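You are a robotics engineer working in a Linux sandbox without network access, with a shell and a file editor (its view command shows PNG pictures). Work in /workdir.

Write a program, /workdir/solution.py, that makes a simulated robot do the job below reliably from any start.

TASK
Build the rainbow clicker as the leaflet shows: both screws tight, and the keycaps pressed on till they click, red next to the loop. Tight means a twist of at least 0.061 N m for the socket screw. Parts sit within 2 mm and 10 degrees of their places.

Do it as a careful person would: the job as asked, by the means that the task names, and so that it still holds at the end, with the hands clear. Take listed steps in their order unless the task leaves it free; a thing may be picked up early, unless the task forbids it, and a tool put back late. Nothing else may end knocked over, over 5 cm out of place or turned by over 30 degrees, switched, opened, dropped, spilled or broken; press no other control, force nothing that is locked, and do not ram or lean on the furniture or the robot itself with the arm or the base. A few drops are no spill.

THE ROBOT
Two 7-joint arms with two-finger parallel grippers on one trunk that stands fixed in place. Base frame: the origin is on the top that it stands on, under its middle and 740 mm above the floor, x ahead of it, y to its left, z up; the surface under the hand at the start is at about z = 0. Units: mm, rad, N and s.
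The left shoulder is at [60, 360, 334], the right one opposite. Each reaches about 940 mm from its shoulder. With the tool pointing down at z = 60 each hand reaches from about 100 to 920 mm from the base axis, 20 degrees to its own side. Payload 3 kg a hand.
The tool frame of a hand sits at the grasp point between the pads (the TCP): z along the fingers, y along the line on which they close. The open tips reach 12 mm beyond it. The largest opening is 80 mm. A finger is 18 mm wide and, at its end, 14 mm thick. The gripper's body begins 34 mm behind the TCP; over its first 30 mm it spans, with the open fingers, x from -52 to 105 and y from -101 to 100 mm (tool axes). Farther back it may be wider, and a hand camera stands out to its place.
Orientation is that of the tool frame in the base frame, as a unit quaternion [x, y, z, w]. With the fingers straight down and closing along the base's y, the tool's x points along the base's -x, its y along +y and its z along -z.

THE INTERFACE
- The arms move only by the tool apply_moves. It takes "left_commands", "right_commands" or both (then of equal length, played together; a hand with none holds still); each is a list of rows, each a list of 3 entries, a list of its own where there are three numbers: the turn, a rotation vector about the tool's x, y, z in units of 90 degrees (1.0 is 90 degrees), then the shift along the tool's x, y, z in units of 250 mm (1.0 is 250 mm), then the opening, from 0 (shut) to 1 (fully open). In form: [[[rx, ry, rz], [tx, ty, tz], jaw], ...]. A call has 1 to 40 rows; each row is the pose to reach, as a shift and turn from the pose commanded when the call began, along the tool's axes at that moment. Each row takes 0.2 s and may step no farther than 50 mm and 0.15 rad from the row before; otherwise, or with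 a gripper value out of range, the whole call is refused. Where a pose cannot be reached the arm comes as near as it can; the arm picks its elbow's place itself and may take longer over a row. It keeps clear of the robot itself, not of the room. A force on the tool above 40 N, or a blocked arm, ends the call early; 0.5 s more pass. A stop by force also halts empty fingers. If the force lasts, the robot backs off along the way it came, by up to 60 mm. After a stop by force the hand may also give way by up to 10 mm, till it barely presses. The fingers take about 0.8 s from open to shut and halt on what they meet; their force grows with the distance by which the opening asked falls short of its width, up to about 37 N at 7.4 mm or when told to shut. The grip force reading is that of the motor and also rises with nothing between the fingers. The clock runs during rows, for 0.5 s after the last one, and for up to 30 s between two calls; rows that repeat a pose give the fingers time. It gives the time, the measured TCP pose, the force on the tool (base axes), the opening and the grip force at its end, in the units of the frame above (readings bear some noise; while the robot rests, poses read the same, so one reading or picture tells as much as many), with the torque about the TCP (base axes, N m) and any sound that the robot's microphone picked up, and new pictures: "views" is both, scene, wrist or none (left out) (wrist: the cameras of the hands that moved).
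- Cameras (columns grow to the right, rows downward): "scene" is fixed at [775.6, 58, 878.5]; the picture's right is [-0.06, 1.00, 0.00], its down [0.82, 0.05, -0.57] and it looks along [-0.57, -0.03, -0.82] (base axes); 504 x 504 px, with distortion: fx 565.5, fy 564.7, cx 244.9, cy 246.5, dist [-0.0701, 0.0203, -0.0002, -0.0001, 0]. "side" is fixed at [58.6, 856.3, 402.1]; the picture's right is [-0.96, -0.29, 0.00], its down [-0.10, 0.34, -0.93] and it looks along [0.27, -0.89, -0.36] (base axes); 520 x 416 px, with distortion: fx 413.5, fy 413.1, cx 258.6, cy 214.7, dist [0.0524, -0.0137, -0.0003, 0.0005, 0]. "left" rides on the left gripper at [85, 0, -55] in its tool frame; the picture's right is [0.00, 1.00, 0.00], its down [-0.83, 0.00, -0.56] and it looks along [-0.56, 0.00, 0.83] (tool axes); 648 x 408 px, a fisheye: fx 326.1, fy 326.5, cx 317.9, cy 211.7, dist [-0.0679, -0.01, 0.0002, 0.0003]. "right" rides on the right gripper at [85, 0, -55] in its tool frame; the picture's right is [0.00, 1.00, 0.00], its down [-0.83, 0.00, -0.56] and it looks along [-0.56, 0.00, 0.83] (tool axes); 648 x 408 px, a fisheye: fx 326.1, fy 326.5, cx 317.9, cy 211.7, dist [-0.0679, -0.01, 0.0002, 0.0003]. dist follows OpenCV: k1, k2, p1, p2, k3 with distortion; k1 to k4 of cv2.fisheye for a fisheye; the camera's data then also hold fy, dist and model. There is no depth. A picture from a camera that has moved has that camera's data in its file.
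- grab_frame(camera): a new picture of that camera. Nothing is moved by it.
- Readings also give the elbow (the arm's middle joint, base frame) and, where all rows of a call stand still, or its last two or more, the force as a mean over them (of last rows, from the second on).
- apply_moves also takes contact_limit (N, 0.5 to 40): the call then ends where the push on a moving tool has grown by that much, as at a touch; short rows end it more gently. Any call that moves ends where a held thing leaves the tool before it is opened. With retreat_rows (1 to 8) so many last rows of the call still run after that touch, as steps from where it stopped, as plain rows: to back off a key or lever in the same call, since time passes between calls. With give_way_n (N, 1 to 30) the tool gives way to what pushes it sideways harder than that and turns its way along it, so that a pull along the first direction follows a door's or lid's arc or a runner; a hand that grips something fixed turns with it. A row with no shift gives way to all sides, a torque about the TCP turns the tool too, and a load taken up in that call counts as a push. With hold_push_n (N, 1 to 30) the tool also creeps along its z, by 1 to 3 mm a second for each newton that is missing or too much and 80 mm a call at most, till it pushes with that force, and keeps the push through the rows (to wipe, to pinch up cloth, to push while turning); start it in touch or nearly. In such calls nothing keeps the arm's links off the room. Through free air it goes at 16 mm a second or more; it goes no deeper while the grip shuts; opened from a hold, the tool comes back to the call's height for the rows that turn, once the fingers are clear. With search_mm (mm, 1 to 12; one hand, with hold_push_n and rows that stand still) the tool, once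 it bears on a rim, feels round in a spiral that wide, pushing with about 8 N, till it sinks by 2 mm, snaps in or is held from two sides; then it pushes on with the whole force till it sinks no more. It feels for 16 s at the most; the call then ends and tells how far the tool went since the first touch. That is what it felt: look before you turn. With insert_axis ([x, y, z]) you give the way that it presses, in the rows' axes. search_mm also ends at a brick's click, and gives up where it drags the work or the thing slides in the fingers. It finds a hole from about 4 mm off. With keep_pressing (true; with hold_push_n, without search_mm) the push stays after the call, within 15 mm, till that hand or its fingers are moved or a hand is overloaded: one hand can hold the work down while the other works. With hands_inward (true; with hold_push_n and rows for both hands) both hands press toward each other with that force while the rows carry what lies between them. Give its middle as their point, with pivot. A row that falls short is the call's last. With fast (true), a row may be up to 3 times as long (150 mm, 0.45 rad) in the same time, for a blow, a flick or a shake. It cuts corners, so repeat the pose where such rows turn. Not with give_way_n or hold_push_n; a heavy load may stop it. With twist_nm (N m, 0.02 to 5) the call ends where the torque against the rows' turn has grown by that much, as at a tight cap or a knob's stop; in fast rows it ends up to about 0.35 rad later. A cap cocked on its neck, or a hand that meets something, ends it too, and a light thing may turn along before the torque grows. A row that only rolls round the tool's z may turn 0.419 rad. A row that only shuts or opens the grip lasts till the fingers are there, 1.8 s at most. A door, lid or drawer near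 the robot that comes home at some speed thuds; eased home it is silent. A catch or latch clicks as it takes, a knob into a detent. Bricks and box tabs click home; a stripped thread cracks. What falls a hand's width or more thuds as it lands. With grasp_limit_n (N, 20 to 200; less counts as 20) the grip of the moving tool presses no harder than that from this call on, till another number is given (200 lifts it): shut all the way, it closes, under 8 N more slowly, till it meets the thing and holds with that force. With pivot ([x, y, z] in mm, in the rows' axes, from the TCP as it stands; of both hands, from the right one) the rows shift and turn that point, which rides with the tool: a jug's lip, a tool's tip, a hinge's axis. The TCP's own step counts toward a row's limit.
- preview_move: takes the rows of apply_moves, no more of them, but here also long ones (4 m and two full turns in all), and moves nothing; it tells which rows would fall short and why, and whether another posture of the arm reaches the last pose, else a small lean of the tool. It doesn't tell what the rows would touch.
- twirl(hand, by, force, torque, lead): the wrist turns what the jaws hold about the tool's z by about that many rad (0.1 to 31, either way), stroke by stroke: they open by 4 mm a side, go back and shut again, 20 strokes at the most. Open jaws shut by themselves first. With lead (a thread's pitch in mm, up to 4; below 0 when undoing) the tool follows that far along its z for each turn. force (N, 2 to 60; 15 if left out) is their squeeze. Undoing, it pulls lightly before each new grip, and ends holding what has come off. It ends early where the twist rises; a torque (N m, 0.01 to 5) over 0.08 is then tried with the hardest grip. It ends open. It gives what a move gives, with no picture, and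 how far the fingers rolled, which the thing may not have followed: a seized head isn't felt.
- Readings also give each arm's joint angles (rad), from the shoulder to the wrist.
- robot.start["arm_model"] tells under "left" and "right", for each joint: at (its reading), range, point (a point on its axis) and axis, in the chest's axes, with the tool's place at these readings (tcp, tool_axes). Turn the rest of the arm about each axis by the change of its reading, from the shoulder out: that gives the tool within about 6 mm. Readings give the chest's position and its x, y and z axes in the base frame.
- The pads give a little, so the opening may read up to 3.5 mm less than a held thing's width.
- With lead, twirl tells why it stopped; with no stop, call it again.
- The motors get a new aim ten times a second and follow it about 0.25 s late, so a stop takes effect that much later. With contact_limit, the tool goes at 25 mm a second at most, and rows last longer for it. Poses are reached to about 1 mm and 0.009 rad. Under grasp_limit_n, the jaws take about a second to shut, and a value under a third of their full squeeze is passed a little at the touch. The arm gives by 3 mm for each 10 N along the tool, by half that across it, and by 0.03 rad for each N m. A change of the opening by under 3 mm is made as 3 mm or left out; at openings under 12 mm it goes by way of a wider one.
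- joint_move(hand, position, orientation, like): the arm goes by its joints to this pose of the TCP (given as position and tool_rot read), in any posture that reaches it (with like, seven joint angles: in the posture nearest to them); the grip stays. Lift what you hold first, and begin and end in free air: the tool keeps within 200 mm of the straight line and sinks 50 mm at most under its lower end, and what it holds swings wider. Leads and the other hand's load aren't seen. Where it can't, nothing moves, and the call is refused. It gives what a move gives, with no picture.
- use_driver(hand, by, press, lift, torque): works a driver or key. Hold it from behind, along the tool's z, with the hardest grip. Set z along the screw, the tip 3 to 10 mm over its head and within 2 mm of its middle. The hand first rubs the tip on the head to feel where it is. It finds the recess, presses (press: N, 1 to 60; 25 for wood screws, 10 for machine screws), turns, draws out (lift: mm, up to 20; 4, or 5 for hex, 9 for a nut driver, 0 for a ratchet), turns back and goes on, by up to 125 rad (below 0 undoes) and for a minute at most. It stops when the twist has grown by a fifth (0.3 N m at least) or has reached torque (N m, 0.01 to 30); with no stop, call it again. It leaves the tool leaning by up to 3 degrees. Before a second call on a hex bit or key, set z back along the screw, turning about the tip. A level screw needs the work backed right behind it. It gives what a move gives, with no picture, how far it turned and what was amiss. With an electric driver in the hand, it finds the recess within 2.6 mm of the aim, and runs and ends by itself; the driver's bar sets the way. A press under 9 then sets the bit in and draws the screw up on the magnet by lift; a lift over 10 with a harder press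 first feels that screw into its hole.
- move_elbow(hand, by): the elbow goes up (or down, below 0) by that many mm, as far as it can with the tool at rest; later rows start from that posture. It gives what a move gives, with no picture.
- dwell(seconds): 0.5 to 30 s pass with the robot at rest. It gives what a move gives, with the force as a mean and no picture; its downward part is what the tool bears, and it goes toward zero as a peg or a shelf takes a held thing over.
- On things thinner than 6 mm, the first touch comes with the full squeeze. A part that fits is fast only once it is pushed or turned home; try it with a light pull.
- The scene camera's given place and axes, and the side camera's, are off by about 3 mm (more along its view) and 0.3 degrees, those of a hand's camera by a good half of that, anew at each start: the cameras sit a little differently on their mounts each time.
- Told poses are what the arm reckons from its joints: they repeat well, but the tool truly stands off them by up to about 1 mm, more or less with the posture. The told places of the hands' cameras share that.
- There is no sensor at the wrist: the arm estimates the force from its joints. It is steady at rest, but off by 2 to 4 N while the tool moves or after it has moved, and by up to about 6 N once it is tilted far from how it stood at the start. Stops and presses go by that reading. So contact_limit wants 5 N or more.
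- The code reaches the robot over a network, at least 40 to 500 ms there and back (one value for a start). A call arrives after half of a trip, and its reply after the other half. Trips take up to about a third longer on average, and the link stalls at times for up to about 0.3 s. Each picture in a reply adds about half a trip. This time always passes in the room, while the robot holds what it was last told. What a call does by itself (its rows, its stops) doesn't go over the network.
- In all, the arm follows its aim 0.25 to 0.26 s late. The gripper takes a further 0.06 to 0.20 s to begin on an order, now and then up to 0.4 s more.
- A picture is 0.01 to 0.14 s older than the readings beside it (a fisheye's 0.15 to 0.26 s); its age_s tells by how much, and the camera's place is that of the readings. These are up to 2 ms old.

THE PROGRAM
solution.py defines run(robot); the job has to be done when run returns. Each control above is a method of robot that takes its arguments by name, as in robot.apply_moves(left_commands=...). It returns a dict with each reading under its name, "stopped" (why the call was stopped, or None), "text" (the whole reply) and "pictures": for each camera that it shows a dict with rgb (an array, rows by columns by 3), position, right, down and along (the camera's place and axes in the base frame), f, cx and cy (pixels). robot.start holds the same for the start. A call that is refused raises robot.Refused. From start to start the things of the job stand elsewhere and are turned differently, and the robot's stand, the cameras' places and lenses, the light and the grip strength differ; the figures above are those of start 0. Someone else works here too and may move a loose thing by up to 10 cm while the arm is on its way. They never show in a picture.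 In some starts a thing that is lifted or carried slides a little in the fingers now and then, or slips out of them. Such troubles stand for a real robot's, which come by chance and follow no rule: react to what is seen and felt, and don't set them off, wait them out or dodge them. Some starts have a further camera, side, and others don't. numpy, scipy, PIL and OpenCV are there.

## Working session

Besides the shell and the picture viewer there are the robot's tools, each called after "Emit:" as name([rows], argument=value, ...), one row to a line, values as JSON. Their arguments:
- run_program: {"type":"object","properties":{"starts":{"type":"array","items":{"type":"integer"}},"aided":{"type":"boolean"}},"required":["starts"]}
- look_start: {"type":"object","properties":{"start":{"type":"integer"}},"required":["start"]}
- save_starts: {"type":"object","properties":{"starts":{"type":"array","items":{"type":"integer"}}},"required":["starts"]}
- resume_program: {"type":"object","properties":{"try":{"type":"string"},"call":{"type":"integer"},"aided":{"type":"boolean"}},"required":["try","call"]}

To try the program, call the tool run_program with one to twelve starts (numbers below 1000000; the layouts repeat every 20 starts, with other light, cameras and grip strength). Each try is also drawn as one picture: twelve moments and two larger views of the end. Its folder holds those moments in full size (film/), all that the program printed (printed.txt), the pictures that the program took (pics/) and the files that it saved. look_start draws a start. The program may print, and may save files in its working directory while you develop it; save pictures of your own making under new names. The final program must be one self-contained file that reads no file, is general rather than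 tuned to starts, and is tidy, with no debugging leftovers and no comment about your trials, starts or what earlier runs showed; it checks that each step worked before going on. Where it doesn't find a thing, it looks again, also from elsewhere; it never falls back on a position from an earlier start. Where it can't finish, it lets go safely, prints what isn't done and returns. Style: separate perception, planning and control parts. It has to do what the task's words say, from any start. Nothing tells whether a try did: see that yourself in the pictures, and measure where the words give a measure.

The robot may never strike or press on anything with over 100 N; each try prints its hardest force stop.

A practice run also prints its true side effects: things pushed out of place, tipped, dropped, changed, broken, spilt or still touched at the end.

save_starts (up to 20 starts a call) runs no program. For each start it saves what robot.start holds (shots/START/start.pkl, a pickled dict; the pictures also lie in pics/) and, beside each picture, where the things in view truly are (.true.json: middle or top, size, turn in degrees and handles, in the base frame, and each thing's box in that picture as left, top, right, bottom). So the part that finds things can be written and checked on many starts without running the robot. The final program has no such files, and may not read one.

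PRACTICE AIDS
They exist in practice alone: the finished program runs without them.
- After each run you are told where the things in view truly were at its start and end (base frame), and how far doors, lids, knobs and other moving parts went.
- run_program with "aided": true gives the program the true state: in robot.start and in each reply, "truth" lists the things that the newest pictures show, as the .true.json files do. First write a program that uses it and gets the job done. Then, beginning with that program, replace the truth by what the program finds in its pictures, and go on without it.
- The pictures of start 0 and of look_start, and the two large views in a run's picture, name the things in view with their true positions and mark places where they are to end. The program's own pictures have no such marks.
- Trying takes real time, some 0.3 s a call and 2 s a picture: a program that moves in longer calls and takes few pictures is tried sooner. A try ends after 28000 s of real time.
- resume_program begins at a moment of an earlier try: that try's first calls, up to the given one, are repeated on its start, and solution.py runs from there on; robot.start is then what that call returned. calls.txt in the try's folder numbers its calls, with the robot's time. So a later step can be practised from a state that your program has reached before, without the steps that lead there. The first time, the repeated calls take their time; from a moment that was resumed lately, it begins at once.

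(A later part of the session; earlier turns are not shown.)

```bash
cd /workdir && cat src/5_handling.py src/7_job.py
```

```text
# ======================================================================================
# Planning: looks, grasps and where to put things
# ======================================================================================

RELEASE_TILTS = np.array([0, 15, -15, 30, -29, 44]) * DEG
GRASP_TILTS = np.r_[RELEASE_TILTS, np.array([48, 52, 57, 60]) * DEG]


def stroke_angle(sixths):
    """The turn that takes a screw on by so many sixths of a turn, with the play of the key in its socket."""
    return (60 * sixths + 9) * DEG


def spins(kind):
    """The turns about its own axis under which a part stays the same."""
    return [Pose(R=leaning(angle)) for angle in np.linspace(0, 2 * np.pi, kind.faces or 18, endpoint=False)]


def closing_lines(part, wanted=None):
    """Directions along which the fingers can close on a part, each with a cost and the point to close on."""
    kind, pose, axis = part.kind, part.pose, part.pose.R[:, 2]
    if kind.faces or (wanted is None and abs(axis[2]) > 0.9):
        across = [(pose @ spin).R[:, 1] for spin in spins(kind)]
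    else:
        across = np.outer((1, -1), unit(cross(axis, UP if wanted is None else cross(axis, wanted))))
    return [(0, line, pose(kind.waist)) for line in across] + [(30, sign * axis, part.place) for sign in (1, -1)]


def squeezed(kind, held):
    """A part's pose in the hand once the fingers have centred it and turned it square to them."""
    sideways = np.array([0.0, 1.0, 0.0])
    _, line, point = max(closing_lines(Part(kind, held), sideways), key=lambda entry: entry[1] @ sideways)
    return Pose(point * [1, 0, 1], turn(swing(line, sideways))) @ held.shifted(-point)


def landing(kind, tilt):
    """The cost of letting go of a part at a tilt, with the work that then remains, and the tilt it will rest at."""
    rest = kind.rests[np.searchsorted(kind.brinks, tilt / DEG)]
    fall, regrasps = abs(tilt / DEG - rest), sum(ramp(tilt / DEG, brink - 11, brink + 3) for brink in kind.brinks)
    return (1 if kind.faces else 0.4) * (fall + 2 * max(fall - 25, 0) + 120 * regrasps), rest


def release_costs(kind, axis):
    """For each tilt of the hand, the cost of letting go of a part whose axis lies so in it."""
    return np.array([landing(kind, np.arccos(np.clip(axis @ (np.sin(tilt), 0, -np.cos(tilt)), -1, 1)))[0]
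                     for tilt in RELEASE_TILTS])


def stances(part, skews=(0,)):
    """Tool poses that have a part between the pads, each with the cost of taking it so and laying it down."""
    for cost, line, point in closing_lines(part):
        slope, yaw = np.arcsin(np.clip(line[2], -1, 1)), np.arctan2(-line[0], line[1])
        rolls = np.unique(np.round(np.clip(slope, -0.4, 0.4) * np.array([0, 0.5, 1]), 1))
        for skew, roll, tilt in lattice(skews, rolls, GRASP_TILTS):
            askew = np.hypot(skew, slope - roll)
            if askew < 0.85:
                axes = turn(UP * (yaw + skew)) @ turn([roll, 0, 0]) @ tool_axes(0, tilt)
                on_pad = np.array([-11.5 * tilt, 0, FINGERTIP]) - 10 * np.array([-np.sin(tilt), 0, np.cos(tilt)])
                tool = Pose(point - axes @ on_pad, axes)
                gripped = squeezed(part.kind, tool.inverse @ part.pose).R[:, 2]
                yield (cost + 60 * askew + 100 * max(0, askew - 0.5) + 6 * abs(tilt) + 150 * max(0, tilt - 45 * DEG)
                       + release_costs(part.kind, gripped).min()), tool


class Handling:
    """Works out the options for seeing, taking and putting down parts."""

    def __init__(self, planner):
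        self.planner, self.world = planner, planner.world
        self.failures, self.handicaps = [], dict.fromkeys(HANDS, 0)

    def doubt(self, tool):
        """The extra cost of a tool pose that has failed before."""
        return 30 * sum(norm(tool.p - failed.p) < 10 and (tool.R * failed.R).sum() > 2.85 for failed in self.failures)

    def looks(self, point, earlier=(), but=(), tilts=(15, 30, 45, 0, 60, -15)):
        """Options for seeing a point from close by, and from another side than the earlier views."""
        obstacles = self.world.obstacles(but)
        floors = [box.moved(Pose(UP * LITTER)) for box in self.world.floors]
        room, body = Boxes(floors + self.world.obstacles()), hand_body(80)
        obstacles = [box for box in obstacles if box.distance(point) > 3]
        found = []
        for yaw, tilt, far, aside in lattice(np.arange(0, 360, 30), tilts, [1, 1.4, 2], [0, -45, 45]):
            axes = tool_axes(yaw * DEG, tilt * DEG)
            sight = axes @ np.array([-65, aside, 110]) * far
            pose = Pose(point - sight - axes @ CAMERA_PLACE, axes)
            apart = min([norm(swing(unit(sight), unit(point - view.camera.p))) for view in earlier], default=1)
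            slant = norm(swing(unit(sight), -UP))
            cost = 40 * (far - 1) + 90 * ramp(apart, 0.85, 0.2) + 50 * ramp(slant, 0.6, 1.2) + 5 * slant
            if base_gap(pose, 80) > 4 and room.gap(body, pose, 12) >= 12:
                found.append((cost + 60 * ramp(pose.p[0], 60, -30) + self.doubt(pose), pose))
        eyes = np.reshape([pose(CAMERA_PLACE) for _, pose in found], (-1, 3))
        return [Option(cost + 100 * blind, hand, [pose], 80.0) for hand in HANDS
                for (cost, pose), blind in zip(found, self.world.hidden(point, eyes, obstacles))]

    def overviews(self, hand, yaw, tilt):
        """Options for seeing the case and the top plate together."""
        loads = [(part.kind, part.held) for part in self.world.parts if part.held]
        room, body = self.planner.room(hand, litter=LITTER * len(loads)), hand_body(80, *sum(loads, ()))
        for aside, far, along in lattice([0, -0.3, 0.3], [180, 220, 270], [0, -60, 60]):
            axes = tool_axes(yaw + aside, tilt)
            pose = Pose(self.world.kit([along, 45, 16]) - axes @ (CAMERA_PLACE + far * unit([-1.0, 0, 2])), axes)
            if room.gap(body, pose) > 15:
                yield Option(30 * abs(aside) + 0.2 * far + 0.1 * abs(along), hand, [pose], 80.0)

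    def touches(self, point, hands, opening):
        """Options for setting the fingertips down on a point of the clicker."""
        for hand, quarter in itertools.product(hands, range(4)):
            tool = Pose(point + UP * FINGERTIP, tool_axes(self.world.case.yaw + quarter * np.pi / 2))
            yield Option(10 * (quarter % 2), hand, [tool.shifted(UP * 25), tool], opening)

    @staticmethod
    def hover(part, grasp, opening):
        """The pose from which a hand comes down to a grasp, aslant where an arm's base is in the way; or None."""
        back, top = unit(UP - grasp.R[:, 1] * grasp.R[2, 1]), part.pose(part.kind.corners)[:, 2].max()
        for slant in (0, 15, 30):
            above = grasp.shifted(back * (top + 26 - grasp.p[2]) - slant * grasp.R[:, 2])
            if all(base_gap(pose, opening) > 2 for pose in [grasp, *between(grasp, above, reach=6)]):
                return above
        return None

    def approach(self, part, tool, room, rise=0.0):
        """A way down to a grasp, which may be raised by up to `rise`: cost, poses and opening, or None."""
        across = tool.inverse(part.pose(part.kind.corners))[:, 1]
        span, shut = 2 * np.abs(across).max(), np.ptp(across)
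        back = unit(UP - tool.R[:, 1] * tool.R[2, 1])
        least = 0.7 if rise else -0.5
        for play, cost in ((12, 0), (6, 12)):
            if span + play > 80:
                continue
            bodies = [hand_body(round(opening)) for opening in np.linspace(span + play, shut, 3)]
            risen = 0.0
            while risen <= rise:
                grasp = tool.shifted(back * risen)
                gap = min(room.gap(body, grasp, 4) for body in bodies)
                if gap >= least:
                    above = self.hover(part, grasp, span + play)
                    if above and all(room.gap(bodies[0], pose, 1) > 0.5 for pose in between(grasp, above, reach=6)):
                        return cost + 1.5 * risen + 2 * (4 - gap) + self.doubt(grasp), [above, grasp], span + play
                    break
                risen += np.clip(least + 0.05 - gap, 0.3, 3)
        return None

    def final_grasps(self, part, fees):
        """Options for taking a part in a hold in which it is built in. `fees` has the cost of each hand and hold."""
        room = Boxes(self.world.floors + self.world.obstacles([part]))
        for hold in part.kind.holds:
            tools = [part.pose @ spin @ hold.inverse for spin in spins(part.kind)]
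            if not part.kind.faces:
                tools = [min(tools, key=lambda tool: tool.R[2, 2])]
            for cost, *way in filter(None, (self.approach(part, tool, room) for tool in tools)):
                yield from (Option(cost + fees[hand, hold] - min(fees.values()), hand, *way)
                            for hand in HANDS if (hand, hold) in fees)

    def interim_grasps(self, part):
        """Options for taking a part in order to lay it down where it is easier to get, the likeliest first.

        Where there is little room, the part lies toward the pads' edges, or one finger rakes it in.
        """
        room, size = Boxes(self.world.floors + self.world.obstacles([part])), part.kind.width
        shifts = lattice((5.5 + size / 4) * np.array([0, -0.4, 0.4, -0.7, 0.7, -1, 1]), [0, -14, 14, -24, 24], [0])
        extras = 300 / size * (shifts[:, 0] / shifts[:, 0].max()) ** 2 + 2 * np.abs(shifts[:, 1])
        trials = [(cost + extra, tool.shifted(tool.levelled().R @ shift))
                  for cost, tool in stances(part, np.arange(-45, 46, 15) * DEG) for shift, extra in zip(shifts, extras)]
        for cost, tool in sorted(trials, key=lambda trial: trial[0] + self.doubt(trial[1])):
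            raked = tool(tool.inverse(part.place) * [1, 0, 1])
            level = self.world.floor(raked) == self.world.floor(part.place)
            way = level and base_gap(tool) > 0 and self.approach(part, tool, room, rise=11)
            if not way:
                continue
            extra, poses, opening = way
            overhang = np.abs(poses[1].inverse(part.place) - UP * (FINGERTIP - 9))[[0, 2]].max() - 5.5
            taken = Part(part.kind, None, held=squeezed(part.kind, poses[1].inverse @ part.pose))
            for hand in HANDS:
                if overhang < 0.45 * size and next(self.planner.postures(hand, poses), None) is not None:
                    fee = min(self.least_cost(self.homings(hand, taken, 0)), 250) if part.kind is DRIVER else 0
                    yield Option(100 + cost + extra + 12 * max(0, overhang) + fee, hand, poses, opening)

    def shoves(self, part):
        """Options for pushing the mat by its near edge, so that a part on it comes away from an arm's base."""
        kit, room = self.world.kit, Boxes(self.world.floors + self.world.obstacles())
        side = np.sign(kit.inverse(part.place)[0])
        for along, quarter, hand in itertools.product(range(0, 181, 20), range(4), HANDS):
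            place = kit([side * along, MAT[0][1] - (20, 14)[quarter % 2], FINGERTIP + 2 - MAT_THICKNESS])
            tool = Pose(place, tool_axes(kit.yaw + quarter * np.pi / 2))
            poses = [tool.shifted(UP * 35), tool, tool.shifted(30 * kit.R[:, 1])]
            if all(room.gap(hand_body(1), pose, 2) > 1.5 for pose in between(*poses[:2], reach=10)):
                yield Option(self.doubt(tool) - 0.2 * along, hand, poses, 1.0)

    def least_cost(self, options):
        """The cost, with that of the arm's posture, of the best option that can be reached."""
        least = np.inf
        for option in sorted(options, key=lambda option: option.cost):
            if option.cost < least - 5:
                strains = map(self.planner.chains[option.hand].strain, self.planner.postures(option.hand, option.poses))
                least = min(least, option.cost + min(strains, default=np.inf))
        return least

    def fees(self, kind, tasks):
        """What a part's task costs, for each hand and hold that can do it."""
        fees = {(hand, hold): self.least_cost(tasks(hand, Part(kind, None, held=hold))) + self.handicaps[hand] + extra
                for hand in HANDS for hold, extra in zip(kind.holds, (0, 50, 55))}
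        return {way: fee for way, fee in fees.items() if fee < np.inf}

    def clearings(self, part, count=10):
        """Level free places to lay a part down, each with a cost."""
        places = lattice(np.arange(150, 480, 15), np.arange(-360, 361, 15), [0])
        places[:, 2] = self.world.floor(places)
        radius = norm(part.kind.corners - part.kind.middle, axis=1).max()
        room = Boxes(self.world.obstacles([part])).distances(places + 8 * UP).min(1) - radius
        level = np.ptp(self.world.floor(places[:, None] + ring(min(radius, 40) + 16, 0)), axis=1) < 0.1
        costs = norm((places - [350, 0, 0]) * [0.07, 0.02, 0], axis=1) + 0.4 * np.maximum(0, 45 - room)
        costs[~level | (room < 10)] = np.inf
        for _ in range(count):
            best = costs.argmin()
            if costs[best] < np.inf:
                yield costs[best], places[best]
                costs[norm(places - places[best], axis=1) < 60] = np.inf

    def releases(self, hand, part, opening, fees):
        """Options for laying a held part down so that a hand can then take it in its final hold."""
        kind, room = part.kind, self.planner.room(hand)
        body, empty = hand_body(opening + 10, kind, part.held), hand_body(opening + 10)
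        costs = release_costs(kind, part.held.R[:, 2]) + 6 * np.abs(RELEASE_TILTS)
        for (cost, place), yaw in itertools.product(self.clearings(part), np.arange(0, 360, 30) * DEG):
            onward = {}
            for index in np.argsort(costs)[:3]:
                axes = tool_axes(yaw, RELEASE_TILTS[index]) @ part.held.R
                pose = kind.standing(kind.posed(place, axes), place[2] + 0.7)
                tool = pose @ part.held.inverse
                drop = max(0.0, 1.0 - room.gap(empty, tool, 1))
                poses = [tool.shifted(UP * (drop + 30)), tool.shifted(UP * drop)]
                if drop < 10 and min(room.gap(body, step, 1) for step in between(*poses, reach=10)) > 0.3:
                    rest = landing(kind, pose.tilt)[1]
                    if rest not in onward:
                        onward[rest] = self.regrasp_cost(kind, pose, rest, place[2], fees)
                    yield Option(cost + costs[index] + 2 * drop + onward[rest] + self.doubt(poses[1]), hand, poses)

    def regrasp_cost(self, kind, pose, rest, floor, fees):
        """What the next grasp will cost once a part let go in this pose has come to rest at a tilt."""
        heading = np.arctan2(pose.R[1, 2], pose.R[0, 2])
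        axes = leaning(heading, rest * DEG)
        if rest % 180 == 0:
            axes = turn(swing(pose.R[:, 2], axes[:, 2])) @ pose.R
        part = Part(kind, kind.standing(kind.posed(pose(kind.middle), axes), floor))
        if rest == kind.rests[0]:
            return min(self.least_cost(self.final_grasps(part, fees)), 200)
        room, tools = Boxes(self.world.floors + self.world.obstacles()), list(stances(part))
        least = min(cost for cost, _ in tools)
        ways = [(cost - least, self.approach(part, tool, room, rise=9)) for cost, tool in tools if cost < least + 35]
        options = [Option(2 * extra, hand, *way[1:]) for extra, way in ways if way for hand in HANDS]
        return min(self.least_cost(options), 200)

    def placings(self, seat, hover, hand, part):
        """Options for bringing a held part to a seat in the case from that high above it."""
        small = [other for kind in STOCK for other in self.world.loose(kind)]
        room, body = self.planner.room(hand, [part, *small]), hand_body(round(part.kind.width + 8))
        for spin in spins(part.kind):
            tool = self.world.case @ seat @ spin @ part.held.inverse
            poses = [tool.shifted(UP * hover), tool]
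            gap = min(room.gap(body, pose, 3) for pose in between(*poses, reach=8))
            crosswise = abs(tool.R[:, 1] @ self.world.case.R[:, 0]) * (part.kind.faces == 4)
            if gap > -0.6:
                yield Option(25 * crosswise - 3 * gap + self.doubt(tool), hand, poses)

    def homings(self, hand, part, fuss=100):
        """Options for putting the held plate or screwdriver back. It costs `fuss` more if not turned as it was."""
        home, hover = self.world.kit @ Pose(PLATE_REST), 30
        if part.kind is DRIVER:
            home, hover = self.world.holder, HOLDER_HEIGHT + 26
        for option in self.placings(self.world.case.inverse @ home, hover, hand, part):
            option.cost += fuss * (norm(home.twist_to(option.poses[1] @ part.held)[3:]) > 0.1)
            yield option

    def strokes(self, socket, hand, driver):
        """Options for turning a screw: down into its socket, then round clockwise as far as the wrist allows."""
        room, body = self.planner.room(hand, self.world.loose(DRIVER)), hand_body(round(DRIVER.width))
        tip = self.world.case(socket)
        for yaw, steps in lattice(np.arange(0, 360, 15) * DEG, [4, 3, 2, 1]):
            angles = np.linspace(0, stroke_angle(steps), int(steps) + 1)
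            poses = [Pose(tip, leaning(yaw - angle)) @ driver.held.inverse for angle in angles]
            if all(base_gap(pose) > 2 and room.gap(body, pose) > 15 for pose in self.planner.onward(poses)):
                yield Option(130 / steps + self.doubt(poses[0]), hand, [poses[0].shifted(UP * 26)] + poses)


# ======================================================================================
# The job: finding things
# ======================================================================================

# Camera places (for the left hand) and tilts from which the whole table is seen.
SURVEY = [(400, 400, 380, 34), (270, 300, 370, 42), (270, 150, 370, 48), (400, 110, 380, 32)]
# The hand's yaws and tilts for seeing the case from all round.
KIT_LOOKS = np.array([(0, 0), (-80, 10), (0, 40), (90, 0), (170, 10)]) * DEG


class Scout:
    """Takes the cameras round the table and keeps the model of the room up to date."""

    def __init__(self, robot):
        self.arms = {hand: Arm(robot, hand) for hand in HANDS}
        chest = Pose(robot.start["chest position"], turn(turn_vector(np.transpose(robot.start["chest axes"]))))
        self.chains = {hand: Chain(robot.start["arm_model"][hand], chest) for hand in HANDS}
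        self.world = self.handling = self.pilot = self.loop_side = None
        self.dead_ends, self.surveys = [], 0
        self.shaken = False  # whether the mat may have slid

    def survey_poses(self, hand):
        """The poses of a survey; each later survey looks from somewhat elsewhere."""
        stray = min(self.surveys, 1) * leaning(2.4 * self.surveys)[:, 0]
        for x, y, z, tilt in SURVEY:
            axes = tool_axes(0.3 * stray[1], tilt * DEG)
            yield Pose([x, y * SIDE[hand], z] + 30 * stray - axes @ CAMERA_PLACE, axes)

    def first_survey(self):
        for arm in self.arms.values():
            above = raised(arm.pose, 345)
            arm.follow([between(arm.pose, above), between(above, parking(arm.hand))])
        views = []
        for hand in ("left", "right"):
            for pose in self.survey_poses(hand):
                self.arms[hand].move(pose)
                views.append(self.arms[hand].look())
            if hand == "left":
                self.arms[hand].move(parking(hand))
        self.surveys += 1
        return views

    def survey(self):
        views = []
        for hand in sorted(HANDS, key=lambda hand: hand != self.pilot.active):
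            for pose in self.survey_poses(hand):
                with suppress(NoWay):
                    views.append(self.view([Option(0, hand, [pose], 80.0)], "the table"))
        self.surveys += 1
        return views

    def view(self, options, what):
        _, arm = self.pilot.take(options, f"see {what}")
        view = arm.look()
        if arm.load:
            view.cover(arm.load.kind.boxes(view.tool @ arm.load.held, 2))
        return view

    def kit_views(self, hand, looks):
        views = []
        for yaw, tilt in looks:
            with suppress(NoWay):
                views.append(self.view(self.handling.overviews(hand, -SIDE[hand] * yaw, tilt), "the kit"))
        return views

    def fit_kit(self, views, plate, case, height_slack):
        """Measures the kit and the cameras; gives the kit's frame and the top plate's pose."""
        (plate, case), mounts = calibrate(views, [PLATE, case_shape()], [plate, case], height_slack)
        kit = Pose([*case.p[:2], (case.p[2] - CASE_HEIGHT + plate.p[2] - PLATE_REST[2]) / 2], leaning(case.yaw))
        for hand, arm in self.arms.items():
            own = [view for view in views if view.hand == hand]
            arm.mount, arm.gains = mounts[hand], arm.gains * white_balance(own, kit)
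            for view in own:
                arm.corrected(view)
        return kit, Pose([*plate.p[:2], kit.p[2] + PLATE_REST[2]], plate.R)

    def furnish(self, world, plate, views, active):
        """Takes up a new model of the room, with the parts that the views show."""
        world.parts = [Part(TOP_PLATE, plate, measured=True, flat=True)]
        planner = Planner(self.chains, world)
        self.world, self.handling, self.pilot = world, Handling(planner), Pilot(self.arms, planner, active)
        for kind in STOCK:
            self.note(kind, sightings(views, kind, world))

    def feel_case(self, hand):
        """How much higher than it looks a hand feels the top of the case to be."""
        option, arm = self.pilot.take(self.handling.touches(self.world.case.p, [hand], 12.0), "touch the case")
        arm.settle(option.poses[1].shifted(UP * 3), tolerance=1)
        arm.press(6)
        error = arm.lowest - self.world.case.p[2]
        arm.nudge(UP * 25)
        return error

    def learn_table(self):
        views = self.first_survey()
        plate = spot_plate(views, 18)
        if plate is None:
            raise Setback("cannot find the kit")
        plate = search(views, PLATE, [plate], lattice(*[np.arange(-4, 5)] * 2, np.arange(-8, 9, 2)))[0]
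        kit, plate = self.fit_kit(views, plate, plate @ Pose(UP * CASE_HEIGHT - PLATE_REST), 50)
        scenery = find_leaflet(views, kit), find_cloths(views, kit)
        self.furnish(World(kit, *scenery), plate, views, "right")
        for hand in ("right", "left"):
            views += self.kit_views(hand, KIT_LOOKS)
        kit, plate = self.fit_kit(views, plate, self.world.case, 50)
        self.world.move_kit(kit)
        self.world.move_case(kit.shifted(UP * CASE_HEIGHT))
        errors = []
        for hand in ("left", "right"):
            with suppress(NoWay):
                errors.append(self.feel_case(hand))
        rise = UP * np.mean([error for error in errors if abs(error) < 2.8] or [0])
        kit, plate = self.fit_kit(views, plate.shifted(rise), self.world.case.shifted(rise), 0.02)
        self.furnish(World(kit, *scenery), plate, views, self.pilot.active)
        self.loop_side = loop_side(views, self.world.case)

    def find_case_again(self):
        views = self.kit_views(self.pilot.active or "left", KIT_LOOKS[:3])
        case = views and fit_case(views, clicker_shape(self.world.parts, self.world.surface), self.world.case, span=45)
        self.shaken = False
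        if not case:
            raise Lost("cannot find the case")
        self.world.move_case(case)

    def trust(self, kind, place):
        """What is left of the trust in a place after the times that no such part was to be had there."""
        return 0.6 ** sum(other is kind and norm(place - at) < 20 for other, at in self.dead_ends)

    def note(self, kind, seen):
        """Takes the likeliest of the sightings and of the known loose parts of a kind as its parts."""
        parts = self.world.loose(kind)
        for place, backing in seen:
            if all(norm((place - part.place)[:2]) > 14 for part in parts):
                parts.append(Part(kind, kind.posed(place, np.eye(3)), backing * self.trust(kind, place)))
        others = [part for part in self.world.parts if part not in parts]
        missing = STOCK.get(kind, 1) - sum(part.kind is kind for part in others)
        spare = 2 if missing and kind in (SWITCH, SCREW) else 0
        self.world.parts = others + sorted(parts, key=lambda part: -part.backing)[:missing + spare]

    def locate(self, kind):
        """Finds a loose part of a kind and measures how it lies. The screwdriver is first looked for in its holder."""
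        for attempt in range(4):
            if attempt > 1:
                self.world.trim_cloths()
            if attempt:
                self.note(kind, sightings(self.survey(), kind, self.world))
            if kind is DRIVER and not any(part.flat for part in self.world.loose(kind)):
                self.world.parts.append(Part(kind, self.world.holder, 3.0, flat=True))
            for _ in range(6):
                part = max(self.world.loose(kind), key=lambda part: part.backing, default=None)
                if part and self.examine(part):
                    self.note(kind, [])
                    return part
        raise Lost(f"cannot find the {kind.name}")

    def examine(self, part):
        """Looks at a part from close by. If it is not there, notes what is to be seen round about."""
        kind, place, views, seen = part.kind, part.place, [], []
        while len(views) < 4:
            views.append(self.view(self.handling.looks(place, views, [part]), f"the {kind.name}"))
            if len(views) < (2 if kind.faces else 3):
                continue
            (pose, score), flat = refit(views, kind, part.pose) if part.flat else (None, 0), True
            if score > kind.convincing:
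                break
            seen = sightings(views[-2:], kind, self.world, place, 140)
            near = [at for at, _ in seen if norm((at - place)[:2]) < 30]
            if near:
                pose, score, flat = fit_part(views, kind, min(near, key=lambda at: norm(at - place)), self.world)
            if not near or score < kind.convincing / 2 or (flat and score > kind.convincing + 0.1):
                break
        known = [other.place for other in self.world.loose(kind) if other.measured and other is not part]
        if score > kind.convincing and all(norm(pose(kind.middle) - at) > 6 for at in known):
            part.backing = part.backing if part.measured else max(part.backing, 1.0)
            part.pose, part.flat, part.measured = pose, flat, True
            return True
        self.dead_ends.append((kind, place))
        self.world.parts.remove(part)
        self.note(kind, [(at, 0.8 * backing) for at, backing in seen if backing > 0.35])
        return False

    def examine_neighbours(self, part):
        """Measures the parts round a part that are known only roughly; tells whether there were any."""
        rough = [other for other in self.world.neighbours(part) if not other.measured]
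        for other in rough:
            if other in self.world.parts:
                with suppress(NoWay):
                    self.examine(other)
        return bool(rough)
```

```bash
cd /workdir && cat src/6_control.py
```

```text
# ======================================================================================
# Control
# ======================================================================================

class Setback(Exception):
    """A step did not work out; it may when tried anew."""
    weight = 1  # how much of the patience for a step it uses up


class Lost(Setback):
    """A part is nowhere to be seen."""
    weight = 5


class NoWay(Setback):
    """The arms cannot get to a pose."""
    weight = 2


class Bump(Setback):
    """An arm has met something on its way."""


class BadHold(Setback):
    """A part does not sit in the fingers as it should."""


class Arm:
    """Commands to one arm, and its newest readings."""

    def __init__(self, robot, hand):
        self.robot, self.hand, self.reply = robot, hand, robot.start
        self.opening = min(80.0, self.width)
        self.load = None
        self.clicked = False  # whether a keycap was heard to click since this was last reset
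        self.mount, self.gains = np.zeros(6), np.ones(3, np.float32)

    def reading(self, name):
        return np.array(self.reply[f"{self.hand}_{name}"], float)

    @property
    def pose(self):
        return Pose(self.reading("position"), Rotation.from_quat(self.reading("tool_rot")).as_matrix())

    @property
    def joints(self):
        return self.reading("joint angles")

    @property
    def width(self):
        return float(self.reading("grip_width"))

    @property
    def lowest(self):
        """The height of the fingers' lowest corner."""
        return min(box.points()[:, 2].min() for box in finger_boxes(self.pose, self.width))

    def rows(self, steps):
        """Poses in the frame of the pose last commanded, as rows whose turns run on without a jump."""
        rows, last = [], np.zeros(3)
        for step in steps:
            vector = turn_vector(step.R)
            last = min((vector + k * 2 * np.pi * unit(vector) for k in (0, -1, 1)), key=lambda v: norm(v - last))
            rows.append([(last / (90 * DEG)).tolist(), (step.p / 250).tolist(), self.opening / 80])
        return {f"{self.hand}_commands": rows}

    def play(self, steps, **options):
        self.reply = self.robot.apply_moves(**self.rows(steps), **options)
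        self.clicked |= any(sound in str(self.reply.get("heard")) for sound in ("snap", "click"))
        return self.reply["stopped"]

    def run(self, poses, **options):
        """Goes through close poses in free air."""
        origin = self.pose
        while poses:
            steps = [origin.inverse @ pose for pose in poses[:40]]
            steps = list(itertools.takewhile(lambda step: norm(turn_vector(step.R)) < 3, steps))
            stopped = self.play(steps, **options)
            if stopped:
                raise Bump(f"the {self.hand} arm was stopped: {stopped}")
            origin, poses = poses[len(steps) - 1], poses[len(steps):]
        miss = self.pose.twist_to(origin)
        if norm(miss[:3]) > 8 or norm(miss[3:]) > 0.08:
            raise NoWay(f"the {self.hand} arm fell short")

    def follow(self, legs):
        """Goes along legs, resting at the corners; an empty hand turns twice as fast."""
        poses = []
        for leg in legs:
            brisk = self.load is None and norm(leg[-1].p - leg[0].p) < 25 * len(leg)
            poses += poses[-1:] + (leg[::-2][::-1] if brisk else leg)
        self.run(poses, fast=self.load is None)

    def move(self, target, reach=45.0):
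        self.run(between(self.pose, target, reach=reach))

    def settle(self, target, tolerance=0.3):
        """Goes to a pose, slowly at the end, and takes out what friction leaves of the error at the load's tip."""
        way, tip = target.p - self.pose.p, self.load.held.p if self.load else np.zeros(3)
        near = target.shifted(-way * min(1, 3.9 / (norm(way) + 1e-9)))
        self.run(between(self.pose, near, reach=5) + between(near, target, reach=1.4), contact_limit=22)
        for _ in range(4):
            miss, skew = target(tip) - self.pose(tip), self.pose.twist_to(target)[3:]
            skew *= np.abs(skew) > 0.012
            if np.abs(miss * [1, 1, 0.6]).max() <= tolerance and not skew.any():
                break
            self.play([Pose(tip).nudged(0.7 * np.r_[miss @ self.pose.R, skew]) @ Pose(-tip)])

    def nudge(self, shift, pace=8.0, **options):
        """Shifts the commanded pose, whatever the tool bears on."""
        count = int(norm(shift) / pace) + 1
        return self.play([Pose(shift @ self.pose.R * k / count) for k in range(1, count + 1)], **options)

    def press(self, depth):
        """Pushes down lightly by that much and takes back what the tool did not go."""
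        goal = self.pose.p[2] - depth
        if not self.nudge(-UP * depth, pace=max(1.5, depth / 12), contact_limit=20):
            self.ease(goal)

    def ease(self, commanded):
        """Takes the load off a tool that was sent down to a height and did not get there."""
        stuck = self.pose.p[2] - commanded
        if stuck > 0.9:
            self.nudge(UP * (stuck - 0.6), pace=4.0)

    def feel_round(self):
        """Bears down lightly and circles till the load sinks off the rim that it stands on."""
        self.play([BASE] * 2, hold_push_n=8, search_mm=2.5, insert_axis=(-UP @ self.pose.R).tolist())

    def press_till_click(self):
        """Pushes down harder and harder, up to about 35 N."""
        commanded = self.pose.p[2]
        for step in (3, 2, 2, 2, 1.5, 1.5, 1.5, 1.5):
            if self.clicked or norm(self.reading("contact_force")) > 32:
                break
            commanded -= step
            if self.nudge(-UP * step, pace=1.5):
                return
        self.ease(commanded)

    def spin(self, tip, angles, rises=0.0, **options):
        """Turns the tool clockwise about the upright line through a point of its frame, a row to each angle."""
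        down = -UP @ self.pose.R
        steps = [Pose(tip - down * rise, turn(down * angle)) @ Pose(-tip) for angle, rise in np.broadcast(angles, rises)]
        stopped = self.play(steps, fast=True, **options)
        if stopped and "torque" not in stopped:
            raise Bump(f"the {self.hand} arm was stopped: {stopped}")
        return bool(stopped)

    def turned_from(self, pose):
        """How far the tool is turned clockwise from a pose, as seen from above."""
        return (pose.yaw - self.pose.yaw + 0.5) % (2 * np.pi) - 0.5

    def change_posture(self, target, posture):
        try:
            self.reply = self.robot.joint_move(hand=self.hand, position=target.p.tolist(), like=posture.tolist(),
                                               orientation=Rotation.from_matrix(target.R).as_quat().tolist())
        except self.robot.Refused:
            return False
        if self.reply["stopped"]:
            raise Bump(f"the {self.hand} arm was stopped: {self.reply['stopped']}")
        return True

    def raise_elbow(self):
        with suppress(self.robot.Refused):
            self.reply = self.robot.move_elbow(hand=self.hand, by=150)

    def can_pass(self, poses):
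        """Asks the robot whether its own joints and links let the tool through these poses."""
        origin = self.pose.inverse
        steps = [origin @ pose for pose in poses[::-(len(poses) // 20 + 1)][::-1]]
        try:
            reply = self.robot.preview_move(**self.rows(steps))
        except self.robot.Refused:
            return False
        return f"{self.hand} hand would fall short" not in reply

    def grip(self, opening):
        self.opening = opening
        self.play([BASE])

    def look(self):
        self.play([BASE], views="wrist")
        return self.corrected(View(self.reply["pictures"][self.hand], self.hand, self.pose, self.width))

    def corrected(self, view):
        view.correct(self.mount, self.gains)
        return view


class Pilot:
    """Takes the arms to where the planner's options begin, one arm at a time."""

    def __init__(self, arms, planner, active):
        self.arms, self.planner, self.active = arms, planner, active
        self.latest = []  # the poses of the option last set out for
        self.trail = []  # where the active arm has stopped since it was parked

    def effort(self, option):
        arm, goal = self.arms[option.hand], option.poses[0]
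        twist = arm.pose.twist_to(goal)
        return (option.cost + 2 * norm(twist[3:]) + 0.005 * norm(twist[:3])
                + 0.11 * max(0, -SIDE[option.hand] * goal.p[1]) + 10 * (self.active == OTHER[option.hand]))

    def take(self, options, what, limit=np.inf):
        """Goes to the first pose of the best option that can be reached; gives that option and its arm."""
        if self.active and self.planner.chains[self.active].swivel(self.arms[self.active].joints) > 150:
            self.arms[self.active].raise_elbow()
        order = itertools.count()
        queue = sorted((self.effort(option), next(order), option, None, False)
                       for option in options if self.arms[OTHER[option.hand]].load is None)
        while queue and queue[0][0] < limit:
            cost, _, option, posture, anew = heapq.heappop(queue)
            if posture is None:
                for posture, anew in itertools.product(self.planner.postures(option.hand, option.poses), (0, 1)):
                    extra = self.planner.chains[option.hand].strain(posture) + 12 * anew
                    heapq.heappush(queue, (cost + extra, next(order), option, posture, anew))
                continue
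            with suppress(NoWay):
                self.latest = option.poses
                if (not anew or self.change_posture(option, posture)) and self.travel(option, posture):
                    self.trail.append(option.poses[0])
                    return option, self.arms[option.hand]
        raise NoWay(f"found no way to {what}")

    def clear_fingers(self, arm, opening):
        """Raises an empty hand till its fingers are free to move to another opening."""
        room = self.planner.room(arm.hand)
        bodies = [hand_body(round(width)) for width in np.linspace(arm.width, opening, 4)]
        for rise in range(0, 121, 15):
            if all(room.gap(body, arm.pose.shifted(UP * rise), 3) >= 3 for body in bodies):
                return rise and arm.nudge(UP * rise, pace=15)

    def plans(self, finder, option, posture):
        arm = self.arms[option.hand]
        if arm.load:
            body = hand_body(arm.width, arm.load.kind, arm.load.held)
        else:
            body = hand_body(option.opening or arm.opening)
            self.clear_fingers(arm, option.opening or arm.opening)
        for route in finder(option, posture, arm.pose, arm.joints, body):
            if self.active == OTHER[option.hand]:
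                self.park()
            yield route

    def set_out(self, arm, option, route):
        self.active = option.hand
        if arm.load is None:
            arm.opening = option.opening or arm.opening
        arm.follow(route.legs)
        return all(self.assume(arm, posture) for posture in route.postures)

    def travel(self, option, posture):
        arm = self.arms[option.hand]
        for route in itertools.islice(self.plans(self.planner.routes, option, posture), 3):
            if arm.can_pass(sum(route.legs, []) + self.planner.onward(option.poses)):
                return self.set_out(arm, option, route)
        return False

    def change_posture(self, option, posture):
        arm = self.arms[option.hand]
        for route in self.plans(self.planner.changes, option, posture):
            if norm(arm.pose.p - route.legs[-1][-1].p) < 10 or arm.can_pass(sum(route.legs, [])):
                return self.set_out(arm, option, route)
        return False

    def assume(self, arm, posture):
        """Takes an arm to a posture in short moves of its joints, and in still shorter ones if the robot refuses."""
        chain = self.planner.chains[arm.hand]
        for stride in (0.7, 0.35, 0.17):
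            change = np.abs(posture - arm.joints)
            count = int(max(*change[:6], change[6] / 2) / stride) + (change.max() > 0.08)
            if all(arm.change_posture(chain.forward(step)[0], step)
                   for step in np.linspace(arm.joints, posture, count + 1)[1:]):
                return True
        return False

    def park(self):
        """Takes the arm that is out back to its side and usual posture, if need be by the way that it came."""
        if self.active is None:
            return
        arm, target, usual = self.arms[self.active], parking(self.active), self.planner.usual[self.active]
        stops = [Option(200 * index, arm.hand, [pose]) for index, pose in enumerate([target, *self.trail[-5:-1]])]
        while stops:
            try:
                stops = stops[:stops.index(self.take(stops, "park")[0])]
            except NoWay:
                raise Setback(f"the {arm.hand} arm cannot get out of the way") from None
        if np.abs(arm.joints - usual).max() > 0.3:
            arm.change_posture(target, usual)
        self.active, self.trail = None, []
```

```bash
cd /workdir && cat src/8_steps.py
```

```text
# ======================================================================================
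# The job: taking parts and putting them down
# ======================================================================================

# Where to try, in this order, round a place at which something does not go in.
PROBES = np.vstack([np.zeros(3), ring(1, 0, 4)[[0, 2, 1, 3]], ring(2, 0, 2), square(2, 0)])


class Handler(Scout):
    """Takes parts, measures how they sit in the fingers, and puts them down."""

    def __init__(self, robot):
        super().__init__(robot)
        self.fees = {kind: {(hand, kind.holds[0]): 0 for hand in HANDS} for kind in [*STOCK, DRIVER]}

    @property
    def loaded(self):
        """The arm that holds a part, if any."""
        return next((arm for arm in self.arms.values() if arm.load), None)

    def fetch(self, kind, tasks):
        """Takes a part in the hold that its tasks need, laying it down on the way if it lies badly."""
        fees = self.fees[kind] = self.handling.fees(kind, tasks)
        arm = self.loaded
        if arm:
            fee = self.handling.least_cost(tasks(arm.hand, arm.load))
            if arm.load.chances > 0 and fee < min(fees.values(), default=np.inf) + 50:
                return arm
            self.put_down(arm)
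        if not fees:
            raise NoWay(f"neither hand can bring the {kind.name} to its place")
        for _ in range(5):
            part = self.locate(kind)
            if self.seize(part) or (self.examine_neighbours(part) and self.seize(part)):
                part.chances = 2
                return self.loaded
            if part.ready and kind not in STOCK:
                raise NoWay(f"found no way to take the {kind.name}")
            self.shift(part)
        raise Setback(f"cannot get the {kind.name} to lie well")

    def seize(self, part):
        """Takes a part in its final hold, if it lies well for that."""
        grasps = self.handling.final_grasps(part, self.fees[part.kind]) if part.ready else []
        try:
            way = self.pilot.take(grasps, f"take the {part.kind.name}", 110 if part.kind in STOCK else np.inf)
        except NoWay:
            return False
        self.pick(part, *way)
        return True

    def shift(self, part):
        """Takes a part in any hold and puts it down where it lies better. If that is hard, makes room for it."""
        grasps, part.backing = self.handling.interim_grasps(part), 0.7 * part.backing
        others = {replace(option, cost=option.cost + 130): other for other in self.world.neighbours(part)
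                  if other.measured for option in itertools.islice(self.handling.interim_grasps(other), 10)}
        for _ in range(4):
            try:
                option, arm = self.pilot.take([*itertools.islice(grasps, 30), *others], f"get at the {part.kind.name}")
            except NoWay:
                continue
            self.pick(others.get(option, part), option, arm)
            return self.put_down(arm)
        if self.world.floor(part.place) > self.world.table and norm(from_base(part.place)) < 102:
            return self.shove_mat(part)
        raise NoWay(f"cannot get at the {part.kind.name}")

    def shove_mat(self, part):
        option, arm = self.pilot.take(self.handling.shoves(part), "push the mat")
        _, start, end = option.poses
        arm.settle(start, tolerance=1)
        self.shaken = True
        arm.nudge(end.p - start.p, pace=3, contact_limit=22)
        arm.nudge(0.2 * (start.p - end.p))
        arm.nudge(UP * 35)
        self.find_case_again()

    def pick(self, part, option, arm):
        kind, (above, grasp) = part.kind, option.poses
        view = arm.look()
        seen, score = refit([view], kind, part.pose)
        if view.sees(part.place) and score < 0:
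            self.handling.failures.append(grasp)
            raise Setback(f"the {kind.name} is no longer where it was")
        if part.ready and grasp.R[2, 2] < -0.97 and kind not in (SCREW, DRIVER) and score > kind.convincing / 2:
            above, grasp, part.pose = (seen @ part.pose.inverse @ pose for pose in (above, grasp, part.pose))
        arm.move(above)
        arm.settle(grasp)
        if kind is SCREW and part.flat:
            arm.press(2.5)
            part.pose = part.pose.shifted(UP * np.clip(arm.lowest - self.world.floor(part.place), -1.5, 1.5))
            arm.nudge(0.5 * UP)
        arm.grip(0.0)
        part.backing, part.measured, part.flat, part.chances = 2.0, False, False, 0
        if not 2.5 < arm.width < option.opening - 3:
            self.handling.failures.append(grasp)
            part.backing = self.trust(kind, part.place)
            self.dead_ends.append((kind, part.place))
            for neighbour in self.world.neighbours(part):
                neighbour.measured = False
            raise Setback(f"missed the {kind.name}")
        arm.load, part.held = part, squeezed(kind, arm.pose.inverse @ part.pose)
        arm.move(above, reach=10)

    def put_down(self, arm):
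        """Frees a hand: the screwdriver goes back in its holder, the plate on its rest, the others on a free spot."""
        part = arm.load
        if part.kind is DRIVER:
            with suppress(NoWay, BadHold):
                return self.stow(arm)
        if part.kind is TOP_PLATE:
            options = self.handling.homings(arm.hand, part)
        else:
            options = self.handling.releases(arm.hand, part, round(arm.width), self.fees[part.kind])
        option, _ = self.pilot.take(options, f"lay the {part.kind.name} down")
        arm.settle(option.poses[1].shifted(3 * UP), tolerance=1.5)
        arm.press(4)
        return self.let_go(arm)

    def stow(self, arm):
        """Stands the screwdriver in its holder."""
        driver, holder = arm.load, self.world.holder
        option, _ = self.pilot.take(self.handling.homings(arm.hand, driver), "reach the holder")
        view = arm.look()
        self.measure_hold(driver, [view])
        seen = align([view], HOLDER, sweep([view], HOLDER, holder, 9), LEVEL)
        if edge_share([view], HOLDER, seen) > 0.55:
            holder = seen
        home = Pose(holder.p, option.poses[1].R @ driver.held.R)
        self.feel_in(arm, home.shifted(UP * 10) @ driver.held.inverse, depth=HOLDER_HEIGHT - 6, spread=1.5)
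        arm.press(12)
        self.let_go(arm, rise=50)
        driver.pose, driver.flat = home, True

    def let_go(self, arm, rise=28.0):
        part, arm.load = arm.load, None
        part.pose, part.held = arm.pose @ part.held, None
        arm.grip(max(arm.width + 9, 16))
        arm.nudge(UP * rise)
        part.clicked, arm.clicked = arm.clicked and part.kind in CAPS, False
        return part

    def measure_hold(self, part, views):
        """Measures a held part in the last of some views, and rules it out of them all."""
        kind, pose = part.kind, fit_hold(views[-1], part.kind, part.held)
        if pose is None:
            raise BadHold(f"the {kind.name} has slid in the fingers")
        part.held = views[-1].tool.inverse @ pose
        for view in views:
            view.cover(kind.boxes(view.tool @ part.held, 0.5))

    def feel_in(self, arm, tool, depth, spread):
        """Lowers the held part by `depth` into its seat, trying a little aside where it meets the rim."""
        mouth = tool.p[2] + depth
        for offset in spread * PROBES:
            arm.settle(tool.shifted(tool.levelled().R @ offset + UP * (depth + 1.5)))
            for level in sorted({mouth - min(depth, 3), tool.p[2]}, reverse=True):
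                arm.press(arm.pose.p[2] - level + 1)
                if arm.pose.p[2] > level + 1.4:
                    break
            else:
                return
            arm.nudge(UP * (mouth + 2 - arm.pose.p[2]))
        self.handling.failures.append(tool)
        raise Setback(f"the {arm.load.kind.name} does not go in")

    def recover(self, setback):
        """Gets the hands off the table after a setback, and takes note of what they have lost or run into."""
        arm = self.loaded
        if arm:
            arm.grip(0.0)
        if arm and arm.width < 2:
            part = self.let_go(arm, rise=15)
            part.pose = part.kind.standing(part.pose, self.world.floor(part.place))
            return
        if isinstance(setback, Bump) and self.loop_side:
            self.handling.failures += self.pilot.latest[:2]
            self.shaken = True
        if arm:
            if arm.load.chances > 0 and isinstance(setback, NoWay):
                self.handling.handicaps[arm.hand] += 100
            arm.load.chances -= 2 if isinstance(setback, (BadHold, NoWay)) else 1
            arm.nudge(UP * 15)
            return
        for arm in self.arms.values():
            if arm.pose.p[2] < 150:
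                if arm.opening == 0:
                    arm.grip(max(arm.width + 8, 14))
                arm.nudge(UP * 30)
        if isinstance(setback, NoWay) and self.pilot:
            with suppress(Setback):
                self.pilot.park()


# ======================================================================================
# The job: the steps of the leaflet
# ======================================================================================

# Heights above the top of the case.
SWITCH_SEAT, CAP_SEAT = -5.0, 11.0
LOOSE_SCREW, TIGHT_SCREW = -0.3, -4.5
SOCKET_DEPTH = 3.5
DRIVEN_TIP = TIGHT_SCREW + 16.8 - SOCKET_DEPTH
# The least twist that the arm can tell from its own friction, well above what makes a screw tight (N m).
FIRM_TWIST = 0.25


class Job(Handler):
    """Builds the clicker step by step, checking each step."""

    def measure_case(self, views):
        case = fit_case(views, clicker_shape(self.world.parts, self.world.surface), self.world.case)
        if case is None or apart(case, self.world.case) > 3:
            self.shaken = True
            raise Setback("the case is not where it was")
        self.world.move_case(case)

    def aim(self, arm, tasks, asides=(0,)):
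        """Brings the held part over its task and measures both there; gives the tool's poses for the task."""
        part, hold = arm.load, arm.load.held
        option, _ = self.pilot.take(tasks(arm.hand, part), f"bring the {part.kind.name} to its place")
        seats = [self.world.case.inverse @ pose @ part.held for pose in option.poses[1:]]
        views = []
        for aside in asides:
            if aside:
                arm.move(option.poses[0] @ Pose([0, aside, 0]))
            views.append(arm.look())
        self.measure_hold(part, views)
        if norm(part.held.p - hold.p) > 20:
            raise BadHold(f"the {part.kind.name} has swung in the fingers")
        self.measure_case(views)
        return [self.world.case @ seat @ part.held.inverse for seat in seats]

    def sits(self, views, kind, seat):
        """Whether the views show a part of this kind in a seat."""
        pose = self.world.case @ seat
        if kind is SCREW:
            return any(screw_shows(view, self.world.case, seat) for view in views)
        if kind is TOP_PLATE:
            seen, score = refit(views, kind, pose)
        else:
            shape = Shape(standing_out(kind, BASE, self.world.surface - seat.p[2]), pitch=kind.shape.pitch)
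            seen = align(views, shape, pose, LEVEL)
            score = agreement(views, shape, seen)[0]
        return score > 0.7 * kind.convincing and norm(seen.p - pose.p) < 2

    def confirm(self, part, seat, views):
        """Checks by its click or by eye, from up to four sides, that a part sits in a seat, and takes note of it."""
        while not (part.clicked or views and self.sits(views[-1:], part.kind, seat)):
            if len(views) == 4:
                return False
            views.append(self.view(self.handling.looks(part.place, views, [part]), f"the {part.kind.name}"))
        part.seat, part.pose = seat, self.world.case @ seat
        self.note(part.kind, [])
        return True

    def build_in(self, insert, seat, kind):
        """Puts a part in a seat. A small one that was lost over the seat may sit in it already."""
        for part in self.world.loose(kind) if kind in STOCK else ():
            over = not part.measured and norm((part.pose.p - self.world.case(seat.p))[:2]) < 8
            if over and self.confirm(part, seat, []):
                return
        arm = insert(kind, seat)
        if not self.confirm(self.let_go(arm), seat, [arm.look()]):
            raise Setback(f"the {kind.name} does not sit in its place")

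    def insert_switch(self, kind, seat):
        tasks = partial(self.handling.placings, seat, 28)
        arm = self.fetch(kind, tasks)
        self.feel_in(arm, *self.aim(arm, tasks), depth=5, spread=1.2)
        return arm

    def insert_plate(self, kind, seat):
        tasks = partial(self.handling.placings, seat, 26)
        arm = self.fetch(kind, tasks)
        tool, = self.aim(arm, tasks, (-45, 45))
        arm.move(tool.shifted(UP * 20))
        self.feel_in(arm, tool, depth=5, spread=1.2)
        return arm

    def insert_screw(self, kind, seat):
        """Sets a screw's tip in its hole in the plate, through which it drops when let go."""
        tasks = partial(self.handling.placings, raised(seat, PLATE_SEAT), 12)
        arm = self.fetch(kind, tasks)
        tool, = self.aim(arm, tasks, (10,))
        arm.move(tool.shifted(UP * 12))
        self.feel_in(arm, tool.shifted(-UP * 3), depth=3, spread=0.7)
        return arm

    def insert_cap(self, kind, seat):
        """Sets a keycap on its stem, feeling for that if the cap stands high, and presses it down."""
        tasks = partial(self.handling.placings, seat, 24)
        arm = self.fetch(kind, tasks)
        tool, = self.aim(arm, tasks)
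        arm.settle(tool.shifted(UP * 5))
        arm.press(5.5)
        if arm.pose.p[2] > tool.p[2] + 1.6 and not arm.clicked:
            arm.feel_round()
        arm.press_till_click()
        return arm

    def measure_tip(self, arm, tool, spot):
        """Sets the driver's tip down on a spot of the plate to feel its height, then measures it there by eye."""
        driver = arm.load
        arm.settle(tool.shifted(spot + UP * 9 - tool(driver.held.p)), tolerance=2)
        for _ in range(3):
            height = arm.pose.p[2]
            arm.press(6.5)
            if height - arm.pose.p[2] < 5:
                break
        tip = along_sight(arm.pose(driver.held.p), arm.pose(CAMERA_PLACE), spot[2])
        driver.held = swung(driver.held, arm.pose.inverse(tip))
        arm.nudge(UP * 3.5)
        view = arm.look()
        driver.held = swung(driver.held, view.tool.inverse(fit_tip(view, view.tool @ driver.held)))
        view.cover(DRIVER.boxes(view.tool @ driver.held, 0.5))
        arm.nudge(UP * 13)
        self.measure_case([view])

    def stroke(self, arm, start, angle):
        """Sets the driver in, turns it and comes back. Gives the tip's height and whether the screw stood firm."""
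        tip = arm.load.held.p
        arm.settle(start, tolerance=0.4)
        arm.nudge(-UP * 7, pace=2.5)
        if start.p[2] - arm.pose.p[2] > 6.6:
            raise Setback("the key misses the screw")
        firm = (arm.spin(tip, strides(0, angle, 0.28), twist_nm=FIRM_TWIST)
                and arm.spin(tip, strides(0, 0.5, 0.1), twist_nm=FIRM_TWIST))
        height = self.world.case.inverse(arm.pose(tip))[2]
        # A key that is wedged in its socket lifts the work with it; a wiggle lets that drop.
        back = [0, 0] + firm * [-0.06, -0.12, -0.18, -0.09, 0, 0.06, 0.12, 0]
        back += list(strides(0, -arm.turned_from(start), 0.42))
        arm.spin(tip, back, rises=np.minimum(3.5 * np.arange(1, len(back) + 1), 7))
        return height, firm

    def tighten(self, x):
        """Turns a screw till it is down and has stood firm against two strokes."""
        tasks = partial(self.handling.strokes, [x, 0, DRIVEN_TIP])
        screw, = [part for part in self.world.seated(SCREW) if part.seat.p[0] == x]
        arm = self.fetch(DRIVER, tasks)
        poses = self.aim(arm, tasks)
        sixths, socket = len(poses) - 1, self.world.case.inverse @ poses[0] @ arm.load.held
        self.measure_tip(arm, poses[0], self.world.case([x - 13 * np.sign(x), 0, PLATE_SEAT]))
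        tool = self.world.case @ socket @ arm.load.held.inverse
        arm.move(tool.shifted(UP * 14))
        lowest, firm, misses = [DRIVEN_TIP + LOOSE_SCREW - TIGHT_SCREW], 0, 0
        while firm < 2:
            start = tool.shifted(0.8 * PROBES[misses % 5] + UP * (lowest[-1] + 5 - DRIVEN_TIP))
            height, stood = self.stroke(arm, start, stroke_angle(sixths))
            misses += height > lowest[-1] + 1.5
            lowest.append(np.clip(height, DRIVEN_TIP, lowest[-1]))
            firm += stood and height < DRIVEN_TIP + 2.5
            if firm < 2 and len(lowest) > 28 // sixths and lowest[-28 // sixths] - lowest[-1] < 0.3:
                self.handling.failures.append(tool)
                raise Setback("the screw does not turn")
        screw.seat = Pose([x, 0, TIGHT_SCREW])
        arm.load.chances = 2
        arm.nudge(UP * 20)

    def return_driver(self):
        if self.loaded:
            self.put_down(self.loaded)
        for _ in range(3):
            driver = self.locate(DRIVER)
            if driver.ready:
                return
            self.shift(driver)
        raise Setback("the screwdriver does not stay in its holder")

    def fit_cap(self, kind):
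        """Presses a keycap on; if it has not clicked while it was held, once more with the fingertips."""
        if not self.world.seated(kind):
            self.build_in(self.insert_cap, Pose([-self.loop_side * POCKETS[CAPS.index(kind)], 0, CAP_SEAT]), kind)
        cap, = self.world.seated(kind)
        if not cap.clicked:
            top = cap.pose(2 * kind.middle)
            option, arm = self.pilot.take(self.handling.touches(top, HANDS, 4.0), f"press the {kind.name}")
            arm.settle(option.poses[1].shifted(UP * 4), tolerance=1)
            arm.press(4)
            arm.press_till_click()
            arm.nudge(UP * 25)
            cap.clicked, arm.clicked = arm.clicked, False
        if not cap.clicked:
            cap.seat, cap.measured, cap.flat = None, True, True
            raise Setback(f"the {kind.name} does not click")

    def steps(self):
        yield "finding the kit", self.learn_table
        for number, x in enumerate(POCKETS, 1):
            yield f"switch {number}", partial(self.build_in, self.insert_switch, Pose([x, 0, SWITCH_SEAT]), SWITCH)
        yield "the top plate", partial(self.build_in, self.insert_plate, Pose(UP * PLATE_SEAT), TOP_PLATE)
        for number, x in enumerate(SCREW_HOLES, 1):
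            yield f"screw {number}", partial(self.build_in, self.insert_screw, Pose([x, 0, LOOSE_SCREW]), SCREW)
        for number, x in enumerate(SCREW_HOLES, 1):
            yield f"tightening screw {number}", partial(self.tighten, x)
        yield "putting the screwdriver back", self.return_driver
        for kind in CAPS:
            yield f"the {kind.name}", partial(self.fit_cap, kind)
        yield "checking that the screwdriver still stands", self.return_driver

    def attempt(self, step, patience=14):
        """Does a step, trying anew after each setback as long as the patience lasts."""
        if self.handling:
            self.handling.handicaps = dict.fromkeys(HANDS, 0)
        while True:
            try:
                if self.shaken:
                    self.find_case_again()
                return step()
            except Setback as setback:
                self.recover(setback)
                patience -= setback.weight
                if patience <= 0:
                    raise

    def withdraw(self):
        """Puts down whatever is still held and takes the hands clear."""
        if self.loaded:
            self.put_down(self.loaded)
        if self.pilot:
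            self.pilot.park()

    def abandon(self):
        """Lowers whatever is still held till it touches something, and lets go of it there."""
        arm = self.loaded
        if arm:
            lowest = min(arm.lowest, (arm.pose @ arm.load.held)(arm.load.kind.corners)[:, 2].min())
            arm.nudge(UP * (self.world.table - lowest), pace=15, contact_limit=7)
            self.let_go(arm, rise=80)

    def build(self):
        steps = list(self.steps())
        try:
            while steps:
                self.attempt(steps[0][1])
                steps.pop(0)
            print("The clicker is built.")
        except Setback as setback:
            print(f"Gave up: {setback}. Not done: {', '.join(name for name, _ in steps)}.")
        try:
            self.shaken = False
            self.attempt(self.withdraw, patience=6)
        except Setback as setback:
            print(f"The hands are not parked: {setback}.")
            self.abandon()


def run(robot):
    Job(robot).build()
```

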